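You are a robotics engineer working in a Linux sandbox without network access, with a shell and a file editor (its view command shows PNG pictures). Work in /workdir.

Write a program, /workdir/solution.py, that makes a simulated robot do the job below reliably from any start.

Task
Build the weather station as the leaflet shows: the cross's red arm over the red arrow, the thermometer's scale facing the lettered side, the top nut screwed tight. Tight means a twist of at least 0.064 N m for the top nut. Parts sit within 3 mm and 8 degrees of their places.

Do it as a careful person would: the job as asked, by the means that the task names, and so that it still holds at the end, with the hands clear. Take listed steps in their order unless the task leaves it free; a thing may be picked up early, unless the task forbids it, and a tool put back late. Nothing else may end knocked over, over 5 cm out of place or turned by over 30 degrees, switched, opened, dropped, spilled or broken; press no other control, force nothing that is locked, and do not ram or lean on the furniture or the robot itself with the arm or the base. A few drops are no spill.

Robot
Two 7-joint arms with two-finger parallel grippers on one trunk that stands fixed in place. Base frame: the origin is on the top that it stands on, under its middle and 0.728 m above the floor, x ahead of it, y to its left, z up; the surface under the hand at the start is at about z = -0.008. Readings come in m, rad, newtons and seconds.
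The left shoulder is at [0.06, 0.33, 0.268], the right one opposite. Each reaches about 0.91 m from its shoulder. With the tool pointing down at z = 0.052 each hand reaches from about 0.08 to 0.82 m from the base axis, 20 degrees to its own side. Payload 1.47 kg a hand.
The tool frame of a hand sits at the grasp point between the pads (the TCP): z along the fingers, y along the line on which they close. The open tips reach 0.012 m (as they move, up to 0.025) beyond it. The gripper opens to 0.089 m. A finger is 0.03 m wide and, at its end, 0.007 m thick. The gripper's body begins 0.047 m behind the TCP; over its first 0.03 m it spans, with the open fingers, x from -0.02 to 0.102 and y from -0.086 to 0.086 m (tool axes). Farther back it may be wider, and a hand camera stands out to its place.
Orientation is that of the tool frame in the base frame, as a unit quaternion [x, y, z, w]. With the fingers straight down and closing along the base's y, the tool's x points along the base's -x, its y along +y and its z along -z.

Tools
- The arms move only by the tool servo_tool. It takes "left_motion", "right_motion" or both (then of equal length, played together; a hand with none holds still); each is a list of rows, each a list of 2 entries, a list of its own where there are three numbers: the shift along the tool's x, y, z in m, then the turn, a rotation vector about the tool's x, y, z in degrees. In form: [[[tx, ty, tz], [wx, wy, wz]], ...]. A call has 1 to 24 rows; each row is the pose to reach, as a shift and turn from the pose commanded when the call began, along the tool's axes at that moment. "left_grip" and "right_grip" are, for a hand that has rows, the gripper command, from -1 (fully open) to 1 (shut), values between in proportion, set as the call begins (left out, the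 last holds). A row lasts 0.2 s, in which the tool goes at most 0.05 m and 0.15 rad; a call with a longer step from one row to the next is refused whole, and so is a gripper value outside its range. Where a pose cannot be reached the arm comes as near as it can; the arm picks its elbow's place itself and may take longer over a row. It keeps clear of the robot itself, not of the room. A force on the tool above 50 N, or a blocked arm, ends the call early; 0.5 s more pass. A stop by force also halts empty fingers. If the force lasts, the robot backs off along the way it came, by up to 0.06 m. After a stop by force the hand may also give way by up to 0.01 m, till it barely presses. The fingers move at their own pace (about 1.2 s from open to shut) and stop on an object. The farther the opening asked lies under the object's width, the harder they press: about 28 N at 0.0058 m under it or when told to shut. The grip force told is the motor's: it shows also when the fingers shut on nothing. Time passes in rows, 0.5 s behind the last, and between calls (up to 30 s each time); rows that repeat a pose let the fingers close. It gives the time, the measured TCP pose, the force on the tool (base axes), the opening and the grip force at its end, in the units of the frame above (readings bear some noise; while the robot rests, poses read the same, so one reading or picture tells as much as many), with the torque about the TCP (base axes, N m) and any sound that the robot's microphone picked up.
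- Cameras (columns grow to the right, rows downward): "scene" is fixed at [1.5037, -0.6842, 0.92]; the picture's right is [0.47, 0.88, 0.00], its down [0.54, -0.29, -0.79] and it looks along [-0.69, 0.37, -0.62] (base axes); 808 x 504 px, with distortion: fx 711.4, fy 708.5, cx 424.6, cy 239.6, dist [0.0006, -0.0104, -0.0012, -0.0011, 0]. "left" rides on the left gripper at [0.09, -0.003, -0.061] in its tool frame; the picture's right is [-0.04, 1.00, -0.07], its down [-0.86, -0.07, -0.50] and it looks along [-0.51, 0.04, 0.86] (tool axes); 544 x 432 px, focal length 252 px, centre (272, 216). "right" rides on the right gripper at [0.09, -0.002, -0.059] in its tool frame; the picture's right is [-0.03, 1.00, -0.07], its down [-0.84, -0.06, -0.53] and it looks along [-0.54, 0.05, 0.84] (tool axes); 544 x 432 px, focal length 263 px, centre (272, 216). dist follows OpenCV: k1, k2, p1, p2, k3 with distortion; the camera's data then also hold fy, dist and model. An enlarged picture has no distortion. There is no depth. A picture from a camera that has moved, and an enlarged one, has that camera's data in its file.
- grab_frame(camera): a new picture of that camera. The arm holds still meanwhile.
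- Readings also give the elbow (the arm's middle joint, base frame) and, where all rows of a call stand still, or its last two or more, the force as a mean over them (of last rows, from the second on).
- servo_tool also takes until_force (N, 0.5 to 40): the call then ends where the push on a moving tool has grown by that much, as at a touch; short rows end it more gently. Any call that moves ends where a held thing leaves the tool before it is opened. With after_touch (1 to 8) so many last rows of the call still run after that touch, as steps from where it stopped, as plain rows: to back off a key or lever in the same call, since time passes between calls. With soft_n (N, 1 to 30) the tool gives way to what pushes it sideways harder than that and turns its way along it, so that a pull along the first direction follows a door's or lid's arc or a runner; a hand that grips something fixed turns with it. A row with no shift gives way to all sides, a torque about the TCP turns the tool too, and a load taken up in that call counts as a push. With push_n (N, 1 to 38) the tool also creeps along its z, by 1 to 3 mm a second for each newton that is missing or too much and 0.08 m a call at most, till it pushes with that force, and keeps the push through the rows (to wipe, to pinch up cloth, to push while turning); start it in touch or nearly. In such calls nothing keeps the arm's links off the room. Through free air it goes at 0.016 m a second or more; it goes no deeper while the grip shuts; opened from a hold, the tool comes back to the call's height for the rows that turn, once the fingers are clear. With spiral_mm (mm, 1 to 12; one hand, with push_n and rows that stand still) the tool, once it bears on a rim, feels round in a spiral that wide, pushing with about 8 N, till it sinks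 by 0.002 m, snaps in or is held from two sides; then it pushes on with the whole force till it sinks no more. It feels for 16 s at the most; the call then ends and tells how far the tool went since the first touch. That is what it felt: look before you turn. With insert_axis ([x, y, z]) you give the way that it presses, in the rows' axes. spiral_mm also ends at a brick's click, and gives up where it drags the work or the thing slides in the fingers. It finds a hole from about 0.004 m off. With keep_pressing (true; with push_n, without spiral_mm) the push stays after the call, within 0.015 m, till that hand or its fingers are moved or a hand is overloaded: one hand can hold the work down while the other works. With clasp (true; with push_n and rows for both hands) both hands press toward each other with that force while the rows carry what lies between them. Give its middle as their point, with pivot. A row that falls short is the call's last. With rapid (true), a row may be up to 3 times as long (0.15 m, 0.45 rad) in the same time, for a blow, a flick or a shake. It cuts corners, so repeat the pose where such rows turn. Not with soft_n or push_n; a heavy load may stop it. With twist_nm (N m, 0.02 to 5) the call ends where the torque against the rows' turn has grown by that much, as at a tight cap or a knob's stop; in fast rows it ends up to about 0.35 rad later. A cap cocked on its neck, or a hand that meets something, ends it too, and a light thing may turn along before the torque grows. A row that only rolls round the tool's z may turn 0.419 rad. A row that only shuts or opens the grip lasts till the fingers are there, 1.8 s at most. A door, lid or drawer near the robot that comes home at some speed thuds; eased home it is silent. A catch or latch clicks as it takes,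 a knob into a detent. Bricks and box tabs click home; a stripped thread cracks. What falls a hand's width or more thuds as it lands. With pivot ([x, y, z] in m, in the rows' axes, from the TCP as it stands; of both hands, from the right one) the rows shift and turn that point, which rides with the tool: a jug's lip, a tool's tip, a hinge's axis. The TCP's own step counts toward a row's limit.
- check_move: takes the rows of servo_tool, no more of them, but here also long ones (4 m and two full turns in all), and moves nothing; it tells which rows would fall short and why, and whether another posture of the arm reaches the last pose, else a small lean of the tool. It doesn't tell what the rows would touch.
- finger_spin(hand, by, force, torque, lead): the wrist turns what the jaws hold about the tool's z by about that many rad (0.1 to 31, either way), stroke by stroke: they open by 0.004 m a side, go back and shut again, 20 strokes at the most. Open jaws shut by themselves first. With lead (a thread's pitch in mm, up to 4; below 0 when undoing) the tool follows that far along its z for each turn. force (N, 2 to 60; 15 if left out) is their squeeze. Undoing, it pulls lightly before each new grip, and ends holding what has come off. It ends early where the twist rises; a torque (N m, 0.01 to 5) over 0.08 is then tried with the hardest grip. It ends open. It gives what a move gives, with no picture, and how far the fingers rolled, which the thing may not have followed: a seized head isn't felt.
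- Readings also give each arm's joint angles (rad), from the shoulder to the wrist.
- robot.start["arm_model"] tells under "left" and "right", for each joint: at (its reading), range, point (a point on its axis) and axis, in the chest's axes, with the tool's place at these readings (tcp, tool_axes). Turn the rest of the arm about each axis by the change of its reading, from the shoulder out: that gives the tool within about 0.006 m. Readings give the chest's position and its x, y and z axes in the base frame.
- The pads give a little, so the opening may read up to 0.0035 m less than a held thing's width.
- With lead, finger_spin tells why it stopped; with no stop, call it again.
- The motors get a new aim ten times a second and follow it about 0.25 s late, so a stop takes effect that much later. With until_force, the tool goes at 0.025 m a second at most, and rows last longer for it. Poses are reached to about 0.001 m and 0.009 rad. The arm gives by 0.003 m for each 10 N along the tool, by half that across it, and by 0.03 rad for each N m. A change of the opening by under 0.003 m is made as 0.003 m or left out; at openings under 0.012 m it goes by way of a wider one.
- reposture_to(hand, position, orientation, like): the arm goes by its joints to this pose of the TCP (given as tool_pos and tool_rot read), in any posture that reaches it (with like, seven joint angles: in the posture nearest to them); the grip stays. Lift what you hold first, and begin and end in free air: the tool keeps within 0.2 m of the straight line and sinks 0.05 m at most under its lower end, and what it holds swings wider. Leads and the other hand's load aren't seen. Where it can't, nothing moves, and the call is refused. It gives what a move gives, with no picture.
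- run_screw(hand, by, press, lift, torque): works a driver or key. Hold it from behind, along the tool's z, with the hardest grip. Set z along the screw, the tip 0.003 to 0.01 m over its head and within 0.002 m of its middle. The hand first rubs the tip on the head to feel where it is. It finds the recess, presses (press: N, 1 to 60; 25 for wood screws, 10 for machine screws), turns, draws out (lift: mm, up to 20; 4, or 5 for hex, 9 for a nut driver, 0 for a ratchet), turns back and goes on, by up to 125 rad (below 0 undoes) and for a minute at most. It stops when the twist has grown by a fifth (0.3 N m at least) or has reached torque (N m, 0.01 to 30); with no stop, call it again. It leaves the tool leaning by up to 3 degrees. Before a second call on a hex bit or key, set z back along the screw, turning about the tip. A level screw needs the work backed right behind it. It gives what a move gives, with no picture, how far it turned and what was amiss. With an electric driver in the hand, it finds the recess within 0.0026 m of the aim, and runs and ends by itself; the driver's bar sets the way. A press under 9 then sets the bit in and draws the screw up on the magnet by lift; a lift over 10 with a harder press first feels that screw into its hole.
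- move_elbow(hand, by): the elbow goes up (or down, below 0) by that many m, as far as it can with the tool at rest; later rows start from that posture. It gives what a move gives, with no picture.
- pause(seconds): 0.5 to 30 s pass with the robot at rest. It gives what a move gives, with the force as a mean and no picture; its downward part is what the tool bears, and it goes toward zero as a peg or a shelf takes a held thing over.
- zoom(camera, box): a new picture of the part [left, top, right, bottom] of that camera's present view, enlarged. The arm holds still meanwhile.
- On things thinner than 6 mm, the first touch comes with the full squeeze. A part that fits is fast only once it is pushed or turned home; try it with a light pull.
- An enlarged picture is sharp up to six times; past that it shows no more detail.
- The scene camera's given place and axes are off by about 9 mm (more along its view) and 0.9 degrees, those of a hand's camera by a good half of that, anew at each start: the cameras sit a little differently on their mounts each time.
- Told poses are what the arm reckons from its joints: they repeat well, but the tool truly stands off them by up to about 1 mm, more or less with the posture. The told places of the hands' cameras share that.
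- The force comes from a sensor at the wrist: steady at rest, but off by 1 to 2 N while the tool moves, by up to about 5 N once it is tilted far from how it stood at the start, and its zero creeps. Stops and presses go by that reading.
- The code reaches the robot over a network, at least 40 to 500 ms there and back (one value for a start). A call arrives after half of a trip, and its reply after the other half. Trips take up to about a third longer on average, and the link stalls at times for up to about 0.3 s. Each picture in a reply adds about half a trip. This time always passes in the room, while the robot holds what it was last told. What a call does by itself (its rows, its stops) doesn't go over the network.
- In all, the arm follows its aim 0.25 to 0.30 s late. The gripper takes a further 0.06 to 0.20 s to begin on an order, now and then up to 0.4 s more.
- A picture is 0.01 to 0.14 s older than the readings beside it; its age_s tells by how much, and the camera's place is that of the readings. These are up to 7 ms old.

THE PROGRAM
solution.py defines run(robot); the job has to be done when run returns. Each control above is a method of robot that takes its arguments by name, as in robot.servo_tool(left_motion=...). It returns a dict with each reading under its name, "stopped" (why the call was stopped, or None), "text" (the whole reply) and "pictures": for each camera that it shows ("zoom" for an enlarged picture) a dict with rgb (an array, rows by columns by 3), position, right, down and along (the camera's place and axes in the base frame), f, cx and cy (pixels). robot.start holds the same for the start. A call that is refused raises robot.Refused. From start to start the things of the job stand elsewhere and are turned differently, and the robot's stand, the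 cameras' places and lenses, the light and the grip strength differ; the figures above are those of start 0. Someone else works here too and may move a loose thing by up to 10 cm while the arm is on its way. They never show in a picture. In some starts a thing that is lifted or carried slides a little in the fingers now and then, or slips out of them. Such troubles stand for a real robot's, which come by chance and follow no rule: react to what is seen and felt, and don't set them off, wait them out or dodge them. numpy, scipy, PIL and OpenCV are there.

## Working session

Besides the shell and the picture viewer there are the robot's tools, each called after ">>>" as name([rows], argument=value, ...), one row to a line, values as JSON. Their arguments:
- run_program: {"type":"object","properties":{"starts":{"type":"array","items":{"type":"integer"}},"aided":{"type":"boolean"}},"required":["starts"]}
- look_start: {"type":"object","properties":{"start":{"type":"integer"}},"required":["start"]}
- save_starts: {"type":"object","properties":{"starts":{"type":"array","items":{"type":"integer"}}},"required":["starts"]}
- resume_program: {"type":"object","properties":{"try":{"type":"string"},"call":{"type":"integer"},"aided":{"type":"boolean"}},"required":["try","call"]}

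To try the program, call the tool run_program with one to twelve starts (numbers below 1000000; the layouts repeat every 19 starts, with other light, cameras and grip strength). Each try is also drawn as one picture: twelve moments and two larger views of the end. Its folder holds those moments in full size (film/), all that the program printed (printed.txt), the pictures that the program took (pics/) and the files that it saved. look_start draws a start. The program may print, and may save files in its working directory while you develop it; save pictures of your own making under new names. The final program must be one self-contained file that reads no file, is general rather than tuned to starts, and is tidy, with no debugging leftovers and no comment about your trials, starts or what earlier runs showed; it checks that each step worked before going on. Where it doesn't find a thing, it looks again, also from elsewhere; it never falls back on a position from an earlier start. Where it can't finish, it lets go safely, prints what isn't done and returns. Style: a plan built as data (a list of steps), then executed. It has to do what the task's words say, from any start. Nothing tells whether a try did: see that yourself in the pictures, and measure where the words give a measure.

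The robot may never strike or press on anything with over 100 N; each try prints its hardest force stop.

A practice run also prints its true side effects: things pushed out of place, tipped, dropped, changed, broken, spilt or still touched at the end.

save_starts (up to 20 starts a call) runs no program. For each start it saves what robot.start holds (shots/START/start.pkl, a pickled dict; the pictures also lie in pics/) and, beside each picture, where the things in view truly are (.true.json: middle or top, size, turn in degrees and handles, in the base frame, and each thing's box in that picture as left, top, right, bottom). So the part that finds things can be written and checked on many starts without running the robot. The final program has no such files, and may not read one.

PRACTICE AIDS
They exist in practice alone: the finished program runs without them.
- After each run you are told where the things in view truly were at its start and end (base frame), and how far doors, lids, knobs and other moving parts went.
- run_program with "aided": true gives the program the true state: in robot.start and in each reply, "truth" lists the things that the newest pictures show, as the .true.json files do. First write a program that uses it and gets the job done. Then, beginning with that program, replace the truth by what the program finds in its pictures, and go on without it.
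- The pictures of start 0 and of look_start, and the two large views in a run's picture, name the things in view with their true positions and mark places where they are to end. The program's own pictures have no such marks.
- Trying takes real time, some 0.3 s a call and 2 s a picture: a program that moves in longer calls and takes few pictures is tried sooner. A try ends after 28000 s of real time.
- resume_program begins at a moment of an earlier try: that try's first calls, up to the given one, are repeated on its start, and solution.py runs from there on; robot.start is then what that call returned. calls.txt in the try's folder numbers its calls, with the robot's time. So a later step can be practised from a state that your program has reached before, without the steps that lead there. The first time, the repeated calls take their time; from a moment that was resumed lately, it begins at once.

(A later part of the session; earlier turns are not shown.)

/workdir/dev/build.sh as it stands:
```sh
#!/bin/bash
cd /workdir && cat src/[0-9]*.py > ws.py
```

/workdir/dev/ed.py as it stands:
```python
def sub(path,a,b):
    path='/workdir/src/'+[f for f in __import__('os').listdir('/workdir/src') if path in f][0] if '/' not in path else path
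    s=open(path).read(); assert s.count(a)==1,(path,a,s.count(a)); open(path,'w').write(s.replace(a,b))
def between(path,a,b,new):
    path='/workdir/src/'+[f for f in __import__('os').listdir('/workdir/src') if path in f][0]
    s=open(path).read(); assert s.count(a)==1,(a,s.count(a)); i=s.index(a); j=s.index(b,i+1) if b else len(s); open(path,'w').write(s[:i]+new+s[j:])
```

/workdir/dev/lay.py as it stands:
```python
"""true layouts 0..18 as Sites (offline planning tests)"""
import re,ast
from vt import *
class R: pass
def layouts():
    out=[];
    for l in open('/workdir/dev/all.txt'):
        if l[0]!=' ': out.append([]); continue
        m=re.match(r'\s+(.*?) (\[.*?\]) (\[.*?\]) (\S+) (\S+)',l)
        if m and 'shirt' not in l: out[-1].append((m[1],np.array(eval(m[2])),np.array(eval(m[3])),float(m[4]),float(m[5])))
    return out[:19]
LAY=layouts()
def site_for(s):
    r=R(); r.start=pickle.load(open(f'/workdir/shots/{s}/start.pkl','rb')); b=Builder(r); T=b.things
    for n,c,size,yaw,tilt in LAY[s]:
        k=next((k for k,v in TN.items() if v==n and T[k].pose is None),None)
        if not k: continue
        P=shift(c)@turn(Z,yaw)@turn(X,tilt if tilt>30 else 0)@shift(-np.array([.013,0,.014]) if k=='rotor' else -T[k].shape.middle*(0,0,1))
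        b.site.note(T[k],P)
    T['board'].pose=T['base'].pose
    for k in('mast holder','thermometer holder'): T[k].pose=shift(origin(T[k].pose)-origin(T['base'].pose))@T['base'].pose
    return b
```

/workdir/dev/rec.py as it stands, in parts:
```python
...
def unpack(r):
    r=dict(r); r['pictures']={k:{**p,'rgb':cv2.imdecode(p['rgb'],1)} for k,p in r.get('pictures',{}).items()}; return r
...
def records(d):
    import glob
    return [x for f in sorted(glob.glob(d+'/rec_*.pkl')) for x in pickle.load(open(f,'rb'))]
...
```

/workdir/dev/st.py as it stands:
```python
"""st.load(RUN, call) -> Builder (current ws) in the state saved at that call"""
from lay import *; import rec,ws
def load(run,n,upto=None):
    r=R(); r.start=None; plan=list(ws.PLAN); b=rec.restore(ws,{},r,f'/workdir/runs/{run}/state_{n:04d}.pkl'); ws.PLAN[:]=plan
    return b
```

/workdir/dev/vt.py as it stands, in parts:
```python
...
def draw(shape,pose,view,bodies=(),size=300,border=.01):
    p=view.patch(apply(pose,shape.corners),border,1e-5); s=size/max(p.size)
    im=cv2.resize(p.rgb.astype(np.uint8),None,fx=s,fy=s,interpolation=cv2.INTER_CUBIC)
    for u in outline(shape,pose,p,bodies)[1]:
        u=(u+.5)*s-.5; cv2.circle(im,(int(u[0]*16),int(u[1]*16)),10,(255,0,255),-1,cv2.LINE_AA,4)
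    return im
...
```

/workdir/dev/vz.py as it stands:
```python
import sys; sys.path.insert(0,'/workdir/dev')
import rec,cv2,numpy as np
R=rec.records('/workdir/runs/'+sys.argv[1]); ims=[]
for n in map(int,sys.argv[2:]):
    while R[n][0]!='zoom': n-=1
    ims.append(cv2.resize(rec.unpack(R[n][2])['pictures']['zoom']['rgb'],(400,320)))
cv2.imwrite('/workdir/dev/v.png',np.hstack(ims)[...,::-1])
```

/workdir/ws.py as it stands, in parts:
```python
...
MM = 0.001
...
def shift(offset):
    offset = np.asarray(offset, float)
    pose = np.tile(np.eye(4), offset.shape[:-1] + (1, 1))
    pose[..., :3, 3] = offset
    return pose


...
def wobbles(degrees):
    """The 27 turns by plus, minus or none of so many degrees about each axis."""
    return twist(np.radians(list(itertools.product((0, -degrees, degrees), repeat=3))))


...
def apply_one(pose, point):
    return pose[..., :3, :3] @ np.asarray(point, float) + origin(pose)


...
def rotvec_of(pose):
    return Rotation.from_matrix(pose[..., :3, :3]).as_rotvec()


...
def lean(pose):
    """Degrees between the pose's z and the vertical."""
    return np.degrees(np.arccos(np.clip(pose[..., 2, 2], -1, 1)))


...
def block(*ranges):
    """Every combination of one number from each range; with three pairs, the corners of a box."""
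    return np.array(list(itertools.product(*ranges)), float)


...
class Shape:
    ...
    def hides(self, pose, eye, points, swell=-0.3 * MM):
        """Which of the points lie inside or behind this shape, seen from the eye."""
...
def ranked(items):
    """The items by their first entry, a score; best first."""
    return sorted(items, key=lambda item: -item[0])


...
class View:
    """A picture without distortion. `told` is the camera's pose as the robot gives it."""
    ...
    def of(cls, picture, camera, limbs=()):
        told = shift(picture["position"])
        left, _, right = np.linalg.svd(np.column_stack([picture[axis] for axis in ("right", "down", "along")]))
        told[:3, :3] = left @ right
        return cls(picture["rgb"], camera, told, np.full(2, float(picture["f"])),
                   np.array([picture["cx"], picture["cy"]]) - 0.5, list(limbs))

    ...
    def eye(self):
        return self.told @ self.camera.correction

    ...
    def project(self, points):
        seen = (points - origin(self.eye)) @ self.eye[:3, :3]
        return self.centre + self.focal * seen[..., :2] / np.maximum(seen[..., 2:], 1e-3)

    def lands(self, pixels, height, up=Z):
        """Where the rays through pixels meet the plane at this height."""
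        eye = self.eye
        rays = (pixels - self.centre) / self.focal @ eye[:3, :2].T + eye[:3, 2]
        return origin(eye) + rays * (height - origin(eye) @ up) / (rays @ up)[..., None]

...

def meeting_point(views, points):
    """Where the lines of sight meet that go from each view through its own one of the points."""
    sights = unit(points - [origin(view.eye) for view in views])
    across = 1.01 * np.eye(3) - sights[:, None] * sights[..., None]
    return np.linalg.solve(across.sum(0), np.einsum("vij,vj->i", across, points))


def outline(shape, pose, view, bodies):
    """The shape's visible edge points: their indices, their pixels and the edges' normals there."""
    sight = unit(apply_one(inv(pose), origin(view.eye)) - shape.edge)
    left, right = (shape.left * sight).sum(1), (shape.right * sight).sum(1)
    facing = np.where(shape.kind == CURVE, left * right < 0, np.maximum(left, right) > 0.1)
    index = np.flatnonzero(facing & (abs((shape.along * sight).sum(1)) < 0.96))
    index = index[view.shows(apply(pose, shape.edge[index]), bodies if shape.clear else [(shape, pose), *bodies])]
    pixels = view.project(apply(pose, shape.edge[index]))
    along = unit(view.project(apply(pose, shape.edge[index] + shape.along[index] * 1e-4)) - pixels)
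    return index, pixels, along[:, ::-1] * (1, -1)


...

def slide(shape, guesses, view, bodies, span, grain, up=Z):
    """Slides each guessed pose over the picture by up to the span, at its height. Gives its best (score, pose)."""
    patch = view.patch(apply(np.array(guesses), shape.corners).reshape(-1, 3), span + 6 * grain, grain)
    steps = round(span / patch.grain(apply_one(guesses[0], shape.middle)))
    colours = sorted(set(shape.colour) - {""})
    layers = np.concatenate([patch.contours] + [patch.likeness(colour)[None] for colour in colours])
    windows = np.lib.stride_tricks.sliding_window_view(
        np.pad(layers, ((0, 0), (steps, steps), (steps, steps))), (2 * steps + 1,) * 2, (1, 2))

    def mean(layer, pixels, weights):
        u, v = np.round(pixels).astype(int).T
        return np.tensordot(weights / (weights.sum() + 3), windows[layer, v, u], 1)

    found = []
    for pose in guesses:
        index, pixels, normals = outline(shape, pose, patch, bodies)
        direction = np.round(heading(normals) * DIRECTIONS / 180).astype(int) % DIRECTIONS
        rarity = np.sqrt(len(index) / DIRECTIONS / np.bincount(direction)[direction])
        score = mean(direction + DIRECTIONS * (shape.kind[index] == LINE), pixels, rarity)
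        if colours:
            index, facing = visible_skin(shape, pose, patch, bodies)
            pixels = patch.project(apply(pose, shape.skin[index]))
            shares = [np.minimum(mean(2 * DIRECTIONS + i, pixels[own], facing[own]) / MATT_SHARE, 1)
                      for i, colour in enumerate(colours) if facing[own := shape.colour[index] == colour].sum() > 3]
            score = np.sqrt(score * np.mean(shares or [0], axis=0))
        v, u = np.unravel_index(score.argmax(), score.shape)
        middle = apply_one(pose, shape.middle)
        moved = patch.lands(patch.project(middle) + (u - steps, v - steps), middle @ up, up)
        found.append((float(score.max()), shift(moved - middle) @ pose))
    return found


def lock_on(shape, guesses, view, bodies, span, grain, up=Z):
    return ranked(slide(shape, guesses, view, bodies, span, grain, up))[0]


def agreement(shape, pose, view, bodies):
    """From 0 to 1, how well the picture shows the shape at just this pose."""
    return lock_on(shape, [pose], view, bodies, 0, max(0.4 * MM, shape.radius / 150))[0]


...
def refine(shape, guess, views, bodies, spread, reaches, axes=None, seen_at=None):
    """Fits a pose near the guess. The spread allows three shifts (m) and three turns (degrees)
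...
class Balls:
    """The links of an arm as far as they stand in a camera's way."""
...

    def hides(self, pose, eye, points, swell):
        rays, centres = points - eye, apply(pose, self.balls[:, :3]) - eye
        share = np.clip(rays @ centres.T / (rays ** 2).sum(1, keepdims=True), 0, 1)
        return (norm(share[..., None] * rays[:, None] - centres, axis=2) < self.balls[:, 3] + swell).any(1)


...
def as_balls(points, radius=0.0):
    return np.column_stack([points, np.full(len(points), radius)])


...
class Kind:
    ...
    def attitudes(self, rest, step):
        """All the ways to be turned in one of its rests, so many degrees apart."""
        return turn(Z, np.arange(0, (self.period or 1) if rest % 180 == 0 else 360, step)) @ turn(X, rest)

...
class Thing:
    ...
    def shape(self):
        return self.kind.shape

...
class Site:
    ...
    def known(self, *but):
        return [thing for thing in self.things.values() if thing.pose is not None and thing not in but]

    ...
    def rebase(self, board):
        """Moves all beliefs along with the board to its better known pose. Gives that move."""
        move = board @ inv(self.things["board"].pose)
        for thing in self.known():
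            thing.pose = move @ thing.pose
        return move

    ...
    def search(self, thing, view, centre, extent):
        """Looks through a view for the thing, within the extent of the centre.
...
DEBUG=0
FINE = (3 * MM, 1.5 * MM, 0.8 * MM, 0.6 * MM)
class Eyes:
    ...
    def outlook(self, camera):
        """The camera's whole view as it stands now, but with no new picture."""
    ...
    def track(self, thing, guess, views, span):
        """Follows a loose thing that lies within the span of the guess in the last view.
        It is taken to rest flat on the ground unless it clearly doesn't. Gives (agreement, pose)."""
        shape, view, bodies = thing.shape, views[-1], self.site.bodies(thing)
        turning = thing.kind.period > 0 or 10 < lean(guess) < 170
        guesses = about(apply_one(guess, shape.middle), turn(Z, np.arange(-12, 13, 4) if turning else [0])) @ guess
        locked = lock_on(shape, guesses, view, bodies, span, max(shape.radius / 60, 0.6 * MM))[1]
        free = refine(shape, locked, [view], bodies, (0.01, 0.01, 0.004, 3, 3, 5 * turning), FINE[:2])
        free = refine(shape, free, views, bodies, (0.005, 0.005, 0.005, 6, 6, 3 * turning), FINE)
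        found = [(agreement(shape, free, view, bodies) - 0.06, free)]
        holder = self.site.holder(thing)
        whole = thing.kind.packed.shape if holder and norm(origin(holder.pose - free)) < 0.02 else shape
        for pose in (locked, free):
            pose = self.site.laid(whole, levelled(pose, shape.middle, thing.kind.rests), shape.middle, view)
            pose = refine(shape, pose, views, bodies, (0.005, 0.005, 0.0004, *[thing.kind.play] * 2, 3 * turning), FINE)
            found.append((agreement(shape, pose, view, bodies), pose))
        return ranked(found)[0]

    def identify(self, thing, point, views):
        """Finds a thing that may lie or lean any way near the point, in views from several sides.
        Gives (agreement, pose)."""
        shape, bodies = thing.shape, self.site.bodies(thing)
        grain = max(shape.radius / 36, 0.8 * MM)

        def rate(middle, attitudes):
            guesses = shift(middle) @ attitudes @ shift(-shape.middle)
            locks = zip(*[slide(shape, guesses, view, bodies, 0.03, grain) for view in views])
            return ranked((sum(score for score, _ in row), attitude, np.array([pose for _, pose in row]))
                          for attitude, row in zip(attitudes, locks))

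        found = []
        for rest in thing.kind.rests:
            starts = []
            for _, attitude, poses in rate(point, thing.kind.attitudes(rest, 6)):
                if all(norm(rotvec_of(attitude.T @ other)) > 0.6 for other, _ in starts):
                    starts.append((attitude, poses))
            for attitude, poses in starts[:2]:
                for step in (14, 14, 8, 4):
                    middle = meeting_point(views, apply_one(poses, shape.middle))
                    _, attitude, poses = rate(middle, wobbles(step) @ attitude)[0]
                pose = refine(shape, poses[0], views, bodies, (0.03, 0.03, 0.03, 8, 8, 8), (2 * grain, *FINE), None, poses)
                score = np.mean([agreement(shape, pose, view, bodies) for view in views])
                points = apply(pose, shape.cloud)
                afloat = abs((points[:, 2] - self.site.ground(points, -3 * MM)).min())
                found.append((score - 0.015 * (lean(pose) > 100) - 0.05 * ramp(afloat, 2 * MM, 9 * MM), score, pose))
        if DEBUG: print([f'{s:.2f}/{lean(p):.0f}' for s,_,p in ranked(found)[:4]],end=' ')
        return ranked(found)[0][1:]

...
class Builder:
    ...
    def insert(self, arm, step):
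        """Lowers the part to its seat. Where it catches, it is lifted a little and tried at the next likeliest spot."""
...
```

```bash
cd /workdir && cat > dev/br.sh <<'E'
#!/bin/bash
# br.sh RUN from-regex n : brief log (plans, identifies, drags, letgos, troubles)
awk -v p="${2:-.}" '$0~p{f=1} f' /workdir/runs/$1/out.txt | grep -E "identify|drag|letgo|Trouble|SPOIL|plan .*\(|in its place\.|Traceback" | sed -E "s/ t[0-9]+ c[0-9]+\]/]/; s/\[ +/[/; s/, \[[-0-9., ]+\]//; s/ ERR\([^)]*\) yaw-?[0-9]+//; s/\.[0-9]([ )])/\1/g; s/'//g" | head -${3:-80} | cut -c1-100
E
bash dev/br.sh 027_start5 . 110
```

```text
[34] identify tube 0.82 (378 199 36) (0 -2 0) l0 tilt0/0
[34] plan mast (right, 0, 0.026, t0 c6)
[56] letgo mast l33 t33 tilt33/80
[76] identify mast 0.79 (456 -77 38) (-1 6 -1) l97 tilt97/96
[76] drag mast right (455 -71 38) (0, (-52 -30 0))
SPOILT mast
[90] identify mast 0.47 (455 -71 38) (2 -10 -26) l78 tilt78/76
[110] identify mast 0.54 (393 -87 10) (9 -8 9) l81 tilt81/76
[122] identify mast 0.21 (598 104 74) (-42 11 90) l66 tilt66/76
[130] identify mast 0.27 (529 226 74) (-61 -1 12) l102 tilt102/76
[147] identify mast 0.37 (252 65 65) (-6 -17 7) l56 tilt56/76
[158] identify mast 0.44 (533 273 10) (-9 14 -10) l93 tilt93/76
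[172] identify mast 0.25 (467 -79 103) (-18 9 79) l122 tilt122/76
[191] identify mast 0.34 (602 171 9) (-6 -6 -1) l82 tilt82/76
[200] identify mast 0.22 (429 -75 103) (-0 -8 18) l19 tilt19/76
[216] identify mast 0.31 (486 212 74) (-40 13 15) l70 tilt70/76
Trouble: the mast is nowhere to be seen
[225] identify mast 0.48 (453 -70 39) (-50 -14 -32) l85 tilt85/76
[247] identify mast 0.18 (598 104 74) (-44 43 5) l12 tilt12/76
[255] identify mast 0.16 (529 226 74) (2 7 -1) l7 tilt7/76
[264] identify mast 0.36 (683 -243 1) (22 35 23) l96 tilt96/76
[277] identify mast 0.52 (397 -92 11) (6 -5 10) l81 tilt81/76
[288] identify mast 0.45 (252 65 65) (1 3 -14) l110 tilt110/76
[299] identify mast 0.44 (533 272 10) (-17 14 -5) l95 tilt95/76
[313] identify mast 0.35 (475 -82 103) (-34 -6 -56) l122 tilt122/76
[332] identify mast 0.27 (602 171 9) (6 -11 7) l95 tilt95/76
[341] identify mast 0.48 (434 -74 75) (-42 -24 -44) l11 tilt11/76
[357] identify mast 0.50 (259 44 65) (-20 -0 -38) l94 tilt94/76
Trouble: the mast is nowhere to be seen
[366] identify mast 0.70 (453 -70 39) (-49 -29 -14) l78 tilt78/76
[386] identify mast 0.21 (740 -11 66) (-0 25 -6) l28 tilt28/76
[399] identify mast 0.17 (598 104 74) (-46 42 7) l13 tilt13/76
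[407] identify mast 0.20 (529 226 74) (-25 -4 -0) l85 tilt85/76
[412] drag mast right (403 -99 25) (0, (-58 15 0))
[426] identify mast 0.70 (403 -99 25) (-22 7 -4) l74 tilt74/76
[444] identify mast 0.45 (376 -83 10) (6 -3 -9) l88 tilt88/76
[453] identify mast 0.53 (445 -100 38) (-11 31 -34) l80 tilt80/76
[465] identify mast 0.22 (598 104 74) (-44 12 89) l74 tilt74/76
[465] plan mast (right, 1, 0.026, t50 c15)
Trouble: the mast did not go home
Trouble: the mast did not go home
[668] letgo mast l0 t50 tilt0/0
The mast is in its place.
[670] plan cross (left, 0, 0.044, t0 c7)
[686] letgo cross l29 t29 tilt29/22
[711] identify cross 0.95 (474 -152 8) (-0 -5 17) l22 tilt22/22
[711] drag cross right (474 -157 26) (0, (-15 -58 0))
SPOILT cross
[725] identify cross 0.95 (474 -157 26) (-0 -0 -0) l22 tilt22/22
[725] plan cross (right, 0, 0.044, t20 c7)
[751] letgo cross l0 t20 tilt0/0
The cross is in its place.
[753] plan lower spacer (right, 0, 0.036, t0 c3)
[765] letgo lower spacer l39 t39 tilt39/0
[791] identify lower spacer 0.93 (636 187 8) (8 25 -1) l0 tilt0/0
[791] drag lower spacer left (645 213 7) (0, (-60 0 0))
SPOILT lower spacer
[809] identify lower spacer 0.94 (645 213 7) (0 0 0) l1 tilt1/0
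[809] plan lower spacer (left, 0, 0.036, t0 c5)
Trouble: the left hand was held up
[819] plan lower spacer (left, 0, 0.036, t0 c4)
Trouble: the left hand was held up
[828] plan lower spacer (left, 0, 0.036, t0 c4)
Trouble: the left hand was held up
[837] plan lower spacer (left, 0, 0.036, t0 c4)
[880] letgo lower spacer l0 t1 tilt0/0
The lower spacer is in its place.
[882] plan vane (right, 0, 0.042, t0 c3)
[898] letgo vane l41 t41 tilt41/90
[920] identify vane 0.90 (474 185 11) (-1 8 0) l89 tilt89/90
[920] drag vane left (473 194 12) (0, (60 0 0))
SPOILT vane
[934] identify vane 0.89 (473 194 12) (1 0 0) l89 tilt89/90
[939] plan vane (left, 5, 0.034, t90 c32)
[956] letgo vane l50 t40 tilt50/90
[968] identify vane 0.91 (515 -276 23) (12 0 -11) l89 tilt89/90
[968] plan vane (right, 4, 0.042, t90 c27)
Trouble: the jaws did not close on the vane
[986] identify vane 0.90 (530 -276 14) (-1 2 -2) l91 tilt91/90
[991] plan vane (right, 4, 0.042, t80 c29)
Trouble: the vane has to be taken another way
[1000] plan vane (right, 5, 0.034, t90 c32)
[1014] letgo vane l50 t40 tilt50/90
[1024] identify vane 0.89 (515 -275 23) (-8 -6 -10) l90 tilt90/90
[1024] plan vane (right, 4, 0.042, t90 c28)
Trouble: the right arm did not get through: stopped in row 8 (right hand): the held thing left the t
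[1035] letgo vane l90 t10 tilt90/90
[1044] identify vane 0.88 (510 -281 56) (-5 -3 -44) l89 tilt89/90
[1048] plan vane (right, 4, 0.042, t80 c27)
Trouble: the jaws did not close on the vane
[1067] identify vane 0.87 (505 -284 16) (1 -1 -4) l91 tilt91/90
[1069] plan vane (right, 1, 0.023, t62 c29)
Trouble: the vane has to be taken another way
[1078] plan vane (right, 4, 0.042, t80 c30)
Trouble: the jaws did not close on the vane
[1096] identify vane 0.88 (507 -285 15) (1 -1 -4) l91 tilt91/90
[1098] plan vane (right, 5, 0.034, t90 c31)
[1111] letgo vane l50 t40 tilt50/90
[1124] identify vane 0.90 (515 -275 23) (-8 -6 -11) l89 tilt89/90
[1124] plan vane (right, 5, 0.034, t90 c31)
[1137] letgo vane l50 t40 tilt50/90
[1150] identify vane 0.90 (515 -275 22) (-9 -5 -10) l89 tilt89/90
[1150] plan vane (right, 5, 0.034, t90 c31)
[1163] letgo vane l50 t40 tilt50/90
[1176] identify vane 0.90 (515 -275 22) (-9 -5 -10) l89 tilt89/90
[1176] plan vane (right, 5, 0.034, t90 c31)
[1189] letgo vane l50 t40 tilt50/90
[1202] identify vane 0.90 (515 -274 23) (-9 -5 -10) l89 tilt89/90
[1202] plan vane (right, 5, 0.034, t90 c31)
[1215] letgo vane l50 t40 tilt50/90
```

```bash
cd /workdir && cat > dev/cl.py <<'E'
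"""cl.py RUN a b name: calls with pose, force and the true pose of a thing"""
import sys,rec,numpy as np
R=rec.records('/workdir/runs/'+sys.argv[1])
for n in range(int(sys.argv[2]),int(sys.argv[3])+1):
    nm,k,r=R[n]
    if nm=='zoom': continue
    h='left' if 'left_motion' in k or k.get('hand')=='left' else 'right'; p=np.array(r[h+'_tool_pos'])
    T=sorted([t for t in r.get('truth',[]) if sys.argv[4] in t['name']],key=lambda t:np.linalg.norm(p-t['centre']))[:1]
    print(n,f"t{r['time']:.0f}",{a:round(b,2) for a,b in k.items() if a in('until_force','push_n',h+'_grip')},p,r[h+'_ft_force'],r[h+'_grip_width'],(r['stopped'] or '')[:18],[(t['centre'],t['tilt']) for t in T])
E
dev/py cl.py 027_start5 794 818 spacer; dev/py cl.py 027_start5 924 928 vane
```

```text
794 t1989 {'until_force': 5} [0.6406 0.2079 0.045 ] [0.0, -0.2, 0.9] 0.0  [([0.645, 0.215, 0.008], 0)]
795 t1991 {'until_force': 2} [0.6406 0.2077 0.0406] [0.0, -0.6, 1.3] 0.0 stopped in row 8 ( [([0.645, 0.215, 0.008], 0)]
796 t1996 {'push_n': 3} [0.5806 0.2071 0.0281] [0.1, -0.3, 0.7] 0.0  [([0.637, 0.19, 0.008], 90)]
797 t1998 {} [0.5805 0.2074 0.0836] [0.0, -0.2, 0.7] 0.0  [([0.637, 0.19, 0.008], 90)]
798 t2004 {} [0.5583 0.2181 0.1239] [0.2, -0.4, 0.8] 0.0  [([0.637, 0.19, 0.008], 90)]
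799 t2009 {} [0.5367 0.2274 0.1639] [0.1, -0.2, 0.8] 0.0  [([0.637, 0.19, 0.008], 90)]
801 t2013 {} [0.6264 0.2507 0.1936] [0.1, -0.2, 0.6] 0.0  [([0.645, 0.215, 0.008], 0)]
803 t2014 {} [0.6263 0.2512 0.1931] [-0.1, -0.2, 0.6] 0.0  [([0.645, 0.215, 0.008], 0)]
804 t2016 {} [0.6267 0.251  0.194 ] [0.2, -0.5, 0.7] 0.0  [([0.645, 0.215, 0.008], 0)]
805 t2017 {} [0.6261 0.2507 0.1941] [0.1, -0.5, 0.7] 0.0  [([0.645, 0.215, 0.008], 0)]
806 t2018 {} [0.6266 0.2514 0.1936] [0.1, -0.3, 0.6] 0.0  [([0.645, 0.215, 0.008], 0)]
807 t2024 {} [0.6156 0.2832 0.1785] [-0.2, -0.5, 0.9] 0.0  [([0.645, 0.215, 0.008], 0)]
808 t2028 {} [0.6028 0.314  0.1643] [0.1, -0.6, 0.9] 0.0  [([0.645, 0.215, 0.008], 0)]
810 t2035 {'left_grip': 0.19} [0.6028 0.314  0.1642] [0.1, -0.7, 0.9] 0.036  [([0.645, 0.215, 0.008], 0)]
811 t2039 {} [0.6268 0.2626 0.136 ] [0.2, -0.4, 0.7] 0.036  [([0.645, 0.215, 0.008], 0)]
812 t2042 {} [0.6451 0.2131 0.1116] [0.0, -0.5, 0.8] 0.036  [([0.645, 0.215, 0.008], 0)]
815 t2046 {'until_force': 5} [0.6451 0.2143 0.0664] [0.5, -0.1, 0.9] 0.036  [([0.645, 0.215, 0.008], 0)]
817 t2048 {'until_force': 5} [0.6448 0.2138 0.0485] [0.0, -0.5, 0.9] 0.036  [([0.645, 0.215, 0.008], 0)]
818 t2050 {'until_force': 5} [0.6454 0.2139 0.0406] [0.1, -0.2, 2.0] 0.036 stopped in row 5 ( [([0.645, 0.215, 0.008], 0)]
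924 t2275 {'until_force': 5} [0.4716 0.184  0.0531] [0.3, -0.3, 0.8] 0.0  [([0.473, 0.195, 0.012], 90)]
925 t2278 {'until_force': 2} [0.4714 0.1841 0.0475] [0.1, -0.3, 1.1] 0.0 stopped in row 8 ( [([0.473, 0.195, 0.012], 88)]
926 t2282 {'push_n': 3} [0.5322 0.1839 0.0414] [-0.1, -0.4, 1.1] 0.0  [([0.474, 0.195, 0.012], 90)]
927 t2285 {} [0.5316 0.1845 0.0995] [0.3, -0.2, 0.6] 0.0  [([0.474, 0.195, 0.012], 90)]
928 t2289 {} [0.3855 0.1654 0.1781] [0.2, -0.3, 0.9] 0.0  [([0.474, 0.195, 0.012], 90)]
```

```bash
cd /workdir && grep -E "^\[ *(76|90|110|277|366|426|444|453) .*identify" runs/027_start5/out.txt | cut -c1-150; cat dev/idt.py | cut -c1-200; dev/py vz.py 027_start5 110 426 444
```

```text
[  76 t184 c41] identify mast 0.79 (456.3 -77.3 38.9) (-1.0 6.1 -1.0) l97 ERR(-0.7 0.8 -0.0) yaw19 tilt97/96
[  90 t232 c46] identify mast 0.47 (455.3 -71.2 38.0) (2.0 -10.2 -26.2) l78 ERR(52.2 17.6 -14.2) yaw-10 tilt78/76
[ 110 t282 c67] identify mast 0.54 (393.7 -87.9 10.9) (9.6 -8.4 9.1) l81 ERR(-1.7 2.7 -5.9) yaw-6 tilt81/76
[ 277 t796 c194] identify mast 0.52 (397.9 -92.1 11.0) (6.1 -5.0 10.5) l81 ERR(-1.0 1.9 -4.5) yaw-11 tilt81/76
[ 366 t1064 c249] identify mast 0.70 (453.5 -70.2 39.1) (-49.8 -29.2 -14.3) l78 ERR(-1.3 -0.4 -1.1) yaw-27 tilt78/76
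[ 426 t1251 c287] identify mast 0.70 (403.9 -99.7 25.4) (-22.4 7.4 -4.9) l74 ERR(-1.5 -1.3 1.5) yaw-1 tilt74/76
[ 444 t1296 c308] identify mast 0.45 (376.4 -83.8 10.9) (6.2 -3.4 -9.0) l88 ERR(-0.4 3.9 -17.1) yaw-2 tilt88/76
[ 453 t1327 c311] identify mast 0.53 (445.0 -100.2 38.9) (-11.0 31.2 -34.9) l80 ERR(50.9 22.0 -15.0) yaw7 tilt80/76
from fl import *; import ws; ws.DEBUG=1
ims=[]; rng=np.random.default_rng(0)
for c in cases():
    if not re.search(sys.argv[1],c['tag']): continue
    b,th,V=setup(c); t=c['truth']; t0=time.time(); print(c['tag'],t['tilt'],end=' ')
    s,p=b.eyes.identify(th,np.array(t['centre'])+rng.uniform(-.012,.012,3),V)
    print(((apply_one(p,th.shape.middle)-t['centre'])*1e3).round().astype(int),f'{time.time()-t0:.0f}s')
    ims.append(draw(th.shape,p,V[1]))
tile(ims,min(7,len(ims)),200)
```

View /workdir/dev/v.png

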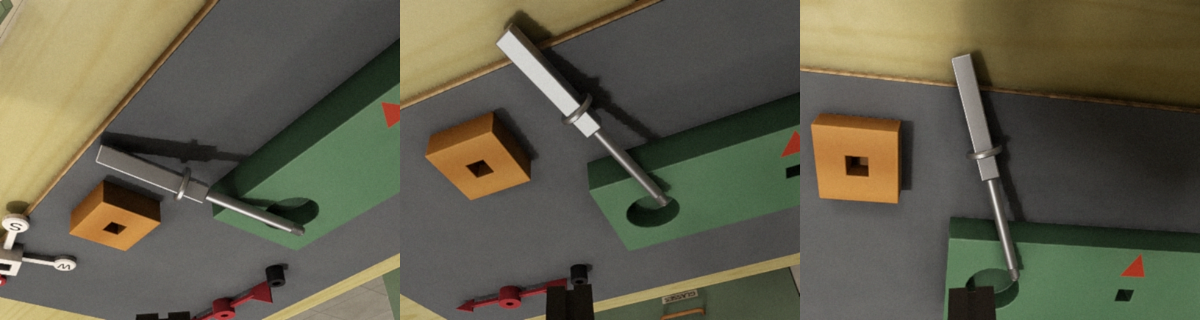

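```bash
cd /workdir && cat > dev/id2.py <<'E'
"""id2.py RUNGLOB REGEX [all]: rerun the identify calls of recorded runs with the current code"""
from st import *
import glob,os
def extract(run):
    f=f'/workdir/runs/{run}/ident.pkl'
    if not os.path.exists(f):
        Rr=rec.records('/workdir/runs/'+run); S=sorted(int(x[-8:-4]) for x in glob.glob(f'/workdir/runs/{run}/state_*.pkl')); C=[]
        for l in open(f'/workdir/runs/{run}/out.txt'):
            m=re.match(r'\[ *(\d+) .*identify (.*?) (\d\.\d\d) \((.*?)\)',l)
            if not m or not S: continue
            n=int(m[1]); z=[i for i in range(n+1) if Rr[i][0]=='zoom'][-3:]; cur={}; reads=[]
            for i in range(n+1):
                if not isinstance(Rr[i][2],str): cur.update(Rr[i][2])
                if i in z: reads.append(dict(cur))
            C.append(dict(n=n,name=m[2],score=float(m[3]),point=np.array(m[4].split(),float)*MM,reads=reads,cam=Rr[z[0]][1]['camera'],state=max([s for s in S if s<=n] or S[:1]),last=S[-1]))
        pickle.dump(C,open(f,'wb'))
    return pickle.load(open(f,'rb'))
def setup(run,c):
    b=load(run,c['state']); last=pickle.load(open(f'/workdir/runs/{run}/state_{c["last"]:04d}.pkl','rb')); arm=[a for a in b.arms if a.side==c['cam']][0]
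    arm.camera.correction,arm.camera.grey=last['cams'][c['cam']]; b.site.rebase(last['arms'][c['cam']][0]); V=[]
    for r in c['reads']:
        r=rec.unpack(r); b.link.readings.update(r); V.append(View.of(r['pictures']['zoom'],arm.camera,b.eyes.outlook(arm.camera).limbs))
    T=[t for r in c['reads'] for t in r['truth'] if t['name']==TN[c['name']]]
    return b,b.things[c['name']],V,min(T,key=lambda t:norm(c['point']-t['centre'])) if T else None
if __name__=='__main__':
  for d in sorted(g for p in sys.argv[1].split(',') for g in glob.glob('/workdir/runs/'+p)):
    run=d.split('/')[-1]; o=[]; t0=time.time()
    for c in extract(run):
        if not re.search(sys.argv[2],c['name']): continue
        b,th,V,t=setup(run,c); near=t and norm(c['point']-t['centre'])<.06
        if not near and len(sys.argv)<4: continue
        s,p=b.eyes.identify(th,c['point'],V)
        o.append(f"{c['n']}{c['name'][:3]} {c['score']*100:.0f}>{s*100:.0f}"+(f" e{norm(apply_one(p,th.shape.middle)-t['centre'])*1e3:.0f} l{lean(p)-t['tilt']:.0f}" if near else 'X'))
    if o: print(run,' | '.join(o),f'{(time.time()-t0)/len(o):.0f}s',flush=True)
E
cat > /tmp/e.py <<'E'
import sys; sys.path.insert(0,'/workdir/dev')
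from ed import *
sub('70_','DEBUG=0\n','')
between('70_','        if DEBUG:','        return ranked(found)[0][1:]','')
sub('70_','''                for step in (14, 14, 8, 4):
                    middle = meeting_point(views, apply_one(poses, shape.middle))
                    _, attitude, poses = rate(middle, wobbles(step) @ attitude)[0]''','''                for step in (14, 14, 8, 8, 4, 4):
                    middle = meeting_point(views, apply_one(poses, shape.middle))
                    _, attitude, poses = rate(middle, attitude @ wobbles(step))[0]''')
sub('70_','''        grain = max(shape.radius / 36, 0.8 * MM)
''','''        bodies += [(Balls(as_balls([twin.middle], shape.radius + 2 * MM)), np.eye(4))
                   for twin in self.site.known(thing) if twin.kind is thing.kind]
        span, grain = min(shape.radius, 0.03), max(shape.radius / 36, 0.8 * MM)
''')
sub('70_','view, bodies, 0.03, grain) for view in views','view, bodies, span, grain) for view in views')
sub('70_','locked = lock_on(shape, guesses, view, bodies, span, max','locked = lock_on(shape, guesses, view, bodies, min(span, shape.radius), max')
sub('40_','def hides(self, pose, eye, points, swell):','def hides(self, pose, eye, points, swell=0.0):')
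E
python /tmp/e.py; bash dev/build.sh; (dev/py id2.py '027_start5' mast > /tmp/a.txt 2>&1 & dev/py id2.py '02[34]_*' mast > /tmp/b.txt 2>&1; wait); cat /tmp/a.txt /tmp/b.txt
```

```text
027_start5 76mas 79>80 e1 l1 | 90mas 47>69 e2 l3 | 110mas 54>55 e6 l5 | 225mas 48>75 e2 l2 | 277mas 52>58 e4 l4 | 366mas 70>68 e3 l2 | 426mas 70>76 e1 l1 | 444mas 45>50 e14 l11 5s
023_start3 77mas 40>40 e112 l-75 | 143mas 61>66 e6 l-0 | 180mas 79>70 e9 l9 5s
024_start3 76mas 71>70 e7 l4 | 127mas 71>75 e2 l2 | 185mas 60>58 e9 l-7 | 247mas 57>58 e12 l-9 | 332mas 76>76 e3 l6 5s
024_start5 77mas 78>77 e3 l0 | 104mas 75>74 e2 l1 | 153mas 74>75 e1 l1 | 219mas 83>84 e1 l0 | 257mas 75>75 e1 l-0 | 307mas 64>60 e6 l3 | 355mas 76>62 e5 l-4 5s
```

```bash
cd /workdir && cat > /tmp/e.py <<'E'
import sys; sys.path.insert(0,'/workdir/dev')
from ed import *
between('30_','def meeting_point','def outline','')
sub('30_','''def slide(shape, guesses, view, bodies, span, grain, up=Z):
    """Slides each guessed pose over the picture by up to the span, at its height. Gives its best (score, pose)."""
''','''def score_maps(shape, guesses, view, bodies, span, grain):
    """A patch of the view, and for each guessed pose how well it fits there when shifted by up to the span."""
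''')
sub('30_','''    found = []
    for pose in guesses:''','''    maps = []
    for pose in guesses:''')
between('30_','        v, u = np.unravel_index(score.argmax()','def lock_on','''        maps.append(score)
    return patch, np.array(maps)


def slide(shape, guesses, view, bodies, span, grain, up=Z):
    """Slides each guessed pose over the picture by up to the span, at its height. Gives its best (score, pose)."""
    patch, maps = score_maps(shape, guesses, view, bodies, span, grain)
    found = []
    for pose, score in zip(guesses, maps):
        offset = np.flip(np.unravel_index(score.argmax(), score.shape)) - len(score) // 2
        middle = apply_one(pose, shape.middle)
        moved = patch.lands(patch.project(middle) + offset, middle @ up, up)
        found.append((float(score.max()), shift(moved - middle) @ pose))
    return found


''')
between('70_','        bodies += [(Balls(','                score = np.mean([agreement','''        twins = [other.middle for other in self.site.known(thing) if other.kind is thing.kind]
        grain = max(shape.radius / 36, MM)

        def rate(middle, attitudes, span):
            places = middle + block(*[np.arange(-span, span, grain)] * 3)
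            for twin in twins:
                places = places[norm(places - twin, axis=1) > min(shape.radius, span)]
            scores = 0
            for view in views:
                patch, maps = score_maps(shape, shift(middle) @ attitudes @ shift(-shape.middle), view, [], 1.3 * span, grain)
                pixels = patch.project(places) - patch.project(middle) + maps.shape[1] // 2
                u, v = np.clip(np.round(pixels), 0, maps.shape[1] - 1).astype(int).T
                scores = scores + maps[:, v, u]
            return ranked(zip(scores.max(1), attitudes, places[scores.argmax(1)]))

        found = []
        for rest in thing.kind.rests:
            starts = []
            for _, attitude, middle in rate(point, thing.kind.attitudes(rest, 6), 0.03):
                if all(norm(rotvec_of(attitude.T @ other)) > 0.6 for other, _ in starts):
                    starts.append((attitude, middle))
            for attitude, middle in starts[:2]:
                for step in (14, 14, 8, 8, 4, 4):
                    _, attitude, middle = rate(middle, attitude @ wobbles(step), step * grain)[0]
                pose = refine(shape, shift(middle) @ attitude @ shift(-shape.middle), views, bodies,
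                              (0.005, 0.005, 0.005, 8, 8, 8), FINE)
''')
E
cp -r src src_bak_0105; python /tmp/e.py; bash dev/build.sh; (dev/py id2.py '027_start5' mast > /tmp/a.txt 2>&1 & dev/py id2.py '02[34]_*' mast > /tmp/b.txt 2>&1; wait); cat /tmp/a.txt /tmp/b.txt
```

```text
027_start5 76mas 79>74 e3 l1 | 90mas 47>61 e4 l3 | 110mas 54>57 e4 l5 | 225mas 48>53 e5 l7 | 277mas 52>55 e4 l5 | 366mas 70>48 e7 l3 | 426mas 70>75 e1 l1 | 444mas 45>61 e3 l3 3s
023_start3 77mas 40>41 e62 l-94 | 143mas 61>58 e14 l6 | 180mas 79>63 e8 l1 3s
024_start3 76mas 71>69 e4 l-1 | 127mas 71>78 e2 l1 | 185mas 60>59 e12 l-7 | 247mas 57>69 e3 l4 | 332mas 76>74 e2 l6 3s
024_start5 77mas 78>70 e4 l0 | 104mas 75>74 e1 l1 | 153mas 74>74 e2 l-0 | 219mas 83>82 e1 l-0 | 257mas 75>63 e4 l5 | 307mas 64>69 e3 l2 | 355mas 76>73 e2 l-0 3s
```

```bash
cd /workdir && cat > dev/m1.py <<'E'
from id2 import *
from fl import tile
ims=[]
for run,n in(('027_start5',366),('024_start3',185),('023_start3',143)):
    c=[c for c in extract(run) if c['n']==n][0]; b,th,V,t=setup(run,c); s,p=b.eyes.identify(th,c['point'],V)
    print(s,t,apply_one(p,th.shape.middle),[round(agreement(th.shape,p,v,[]),2) for v in V])
    for v in V:
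        im=draw(th.shape,p,v,size=380); o=np.zeros((380,380,3),np.uint8); o[:im.shape[0],:im.shape[1]]=im[:380,:380]; ims.append(o)
cv2.imwrite('v.png',np.vstack([np.hstack(ims[i:i+3]) for i in(0,3,6)])[...,::-1])
E
dev/py m1.py | cut -c1-330
```

```text
0.4833789554495487 {'name': 'mast', 'centre': [0.405, -0.099, 0.026], 'size': [0.024, 0.024, 0.15], 'yaw': -63.0, 'tilt': 76, 'foot_top_z': [-0.009, 0.061]} [ 0.40469682 -0.09802843  0.01918914] [0.6, 0.42, 0.46]
0.5907109930645901 {'name': 'mast', 'centre': [0.583, -0.278, 0.017], 'size': [0.024, 0.024, 0.15], 'yaw': 11.0, 'tilt': 95, 'foot_top_z': [-0.003, 0.037]} [ 0.5855822  -0.27510082  0.00562991] [0.71, 0.65, 0.42]
0.5817976895008644 {'name': 'mast', 'centre': [0.383, -0.284, 0.017], 'size': [0.024, 0.024, 0.15], 'yaw': -63.0, 'tilt': 95, 'foot_top_z': [-0.004, 0.038]} [ 0.38583748 -0.28075512  0.003889  ] [0.66, 0.58, 0.51]
```

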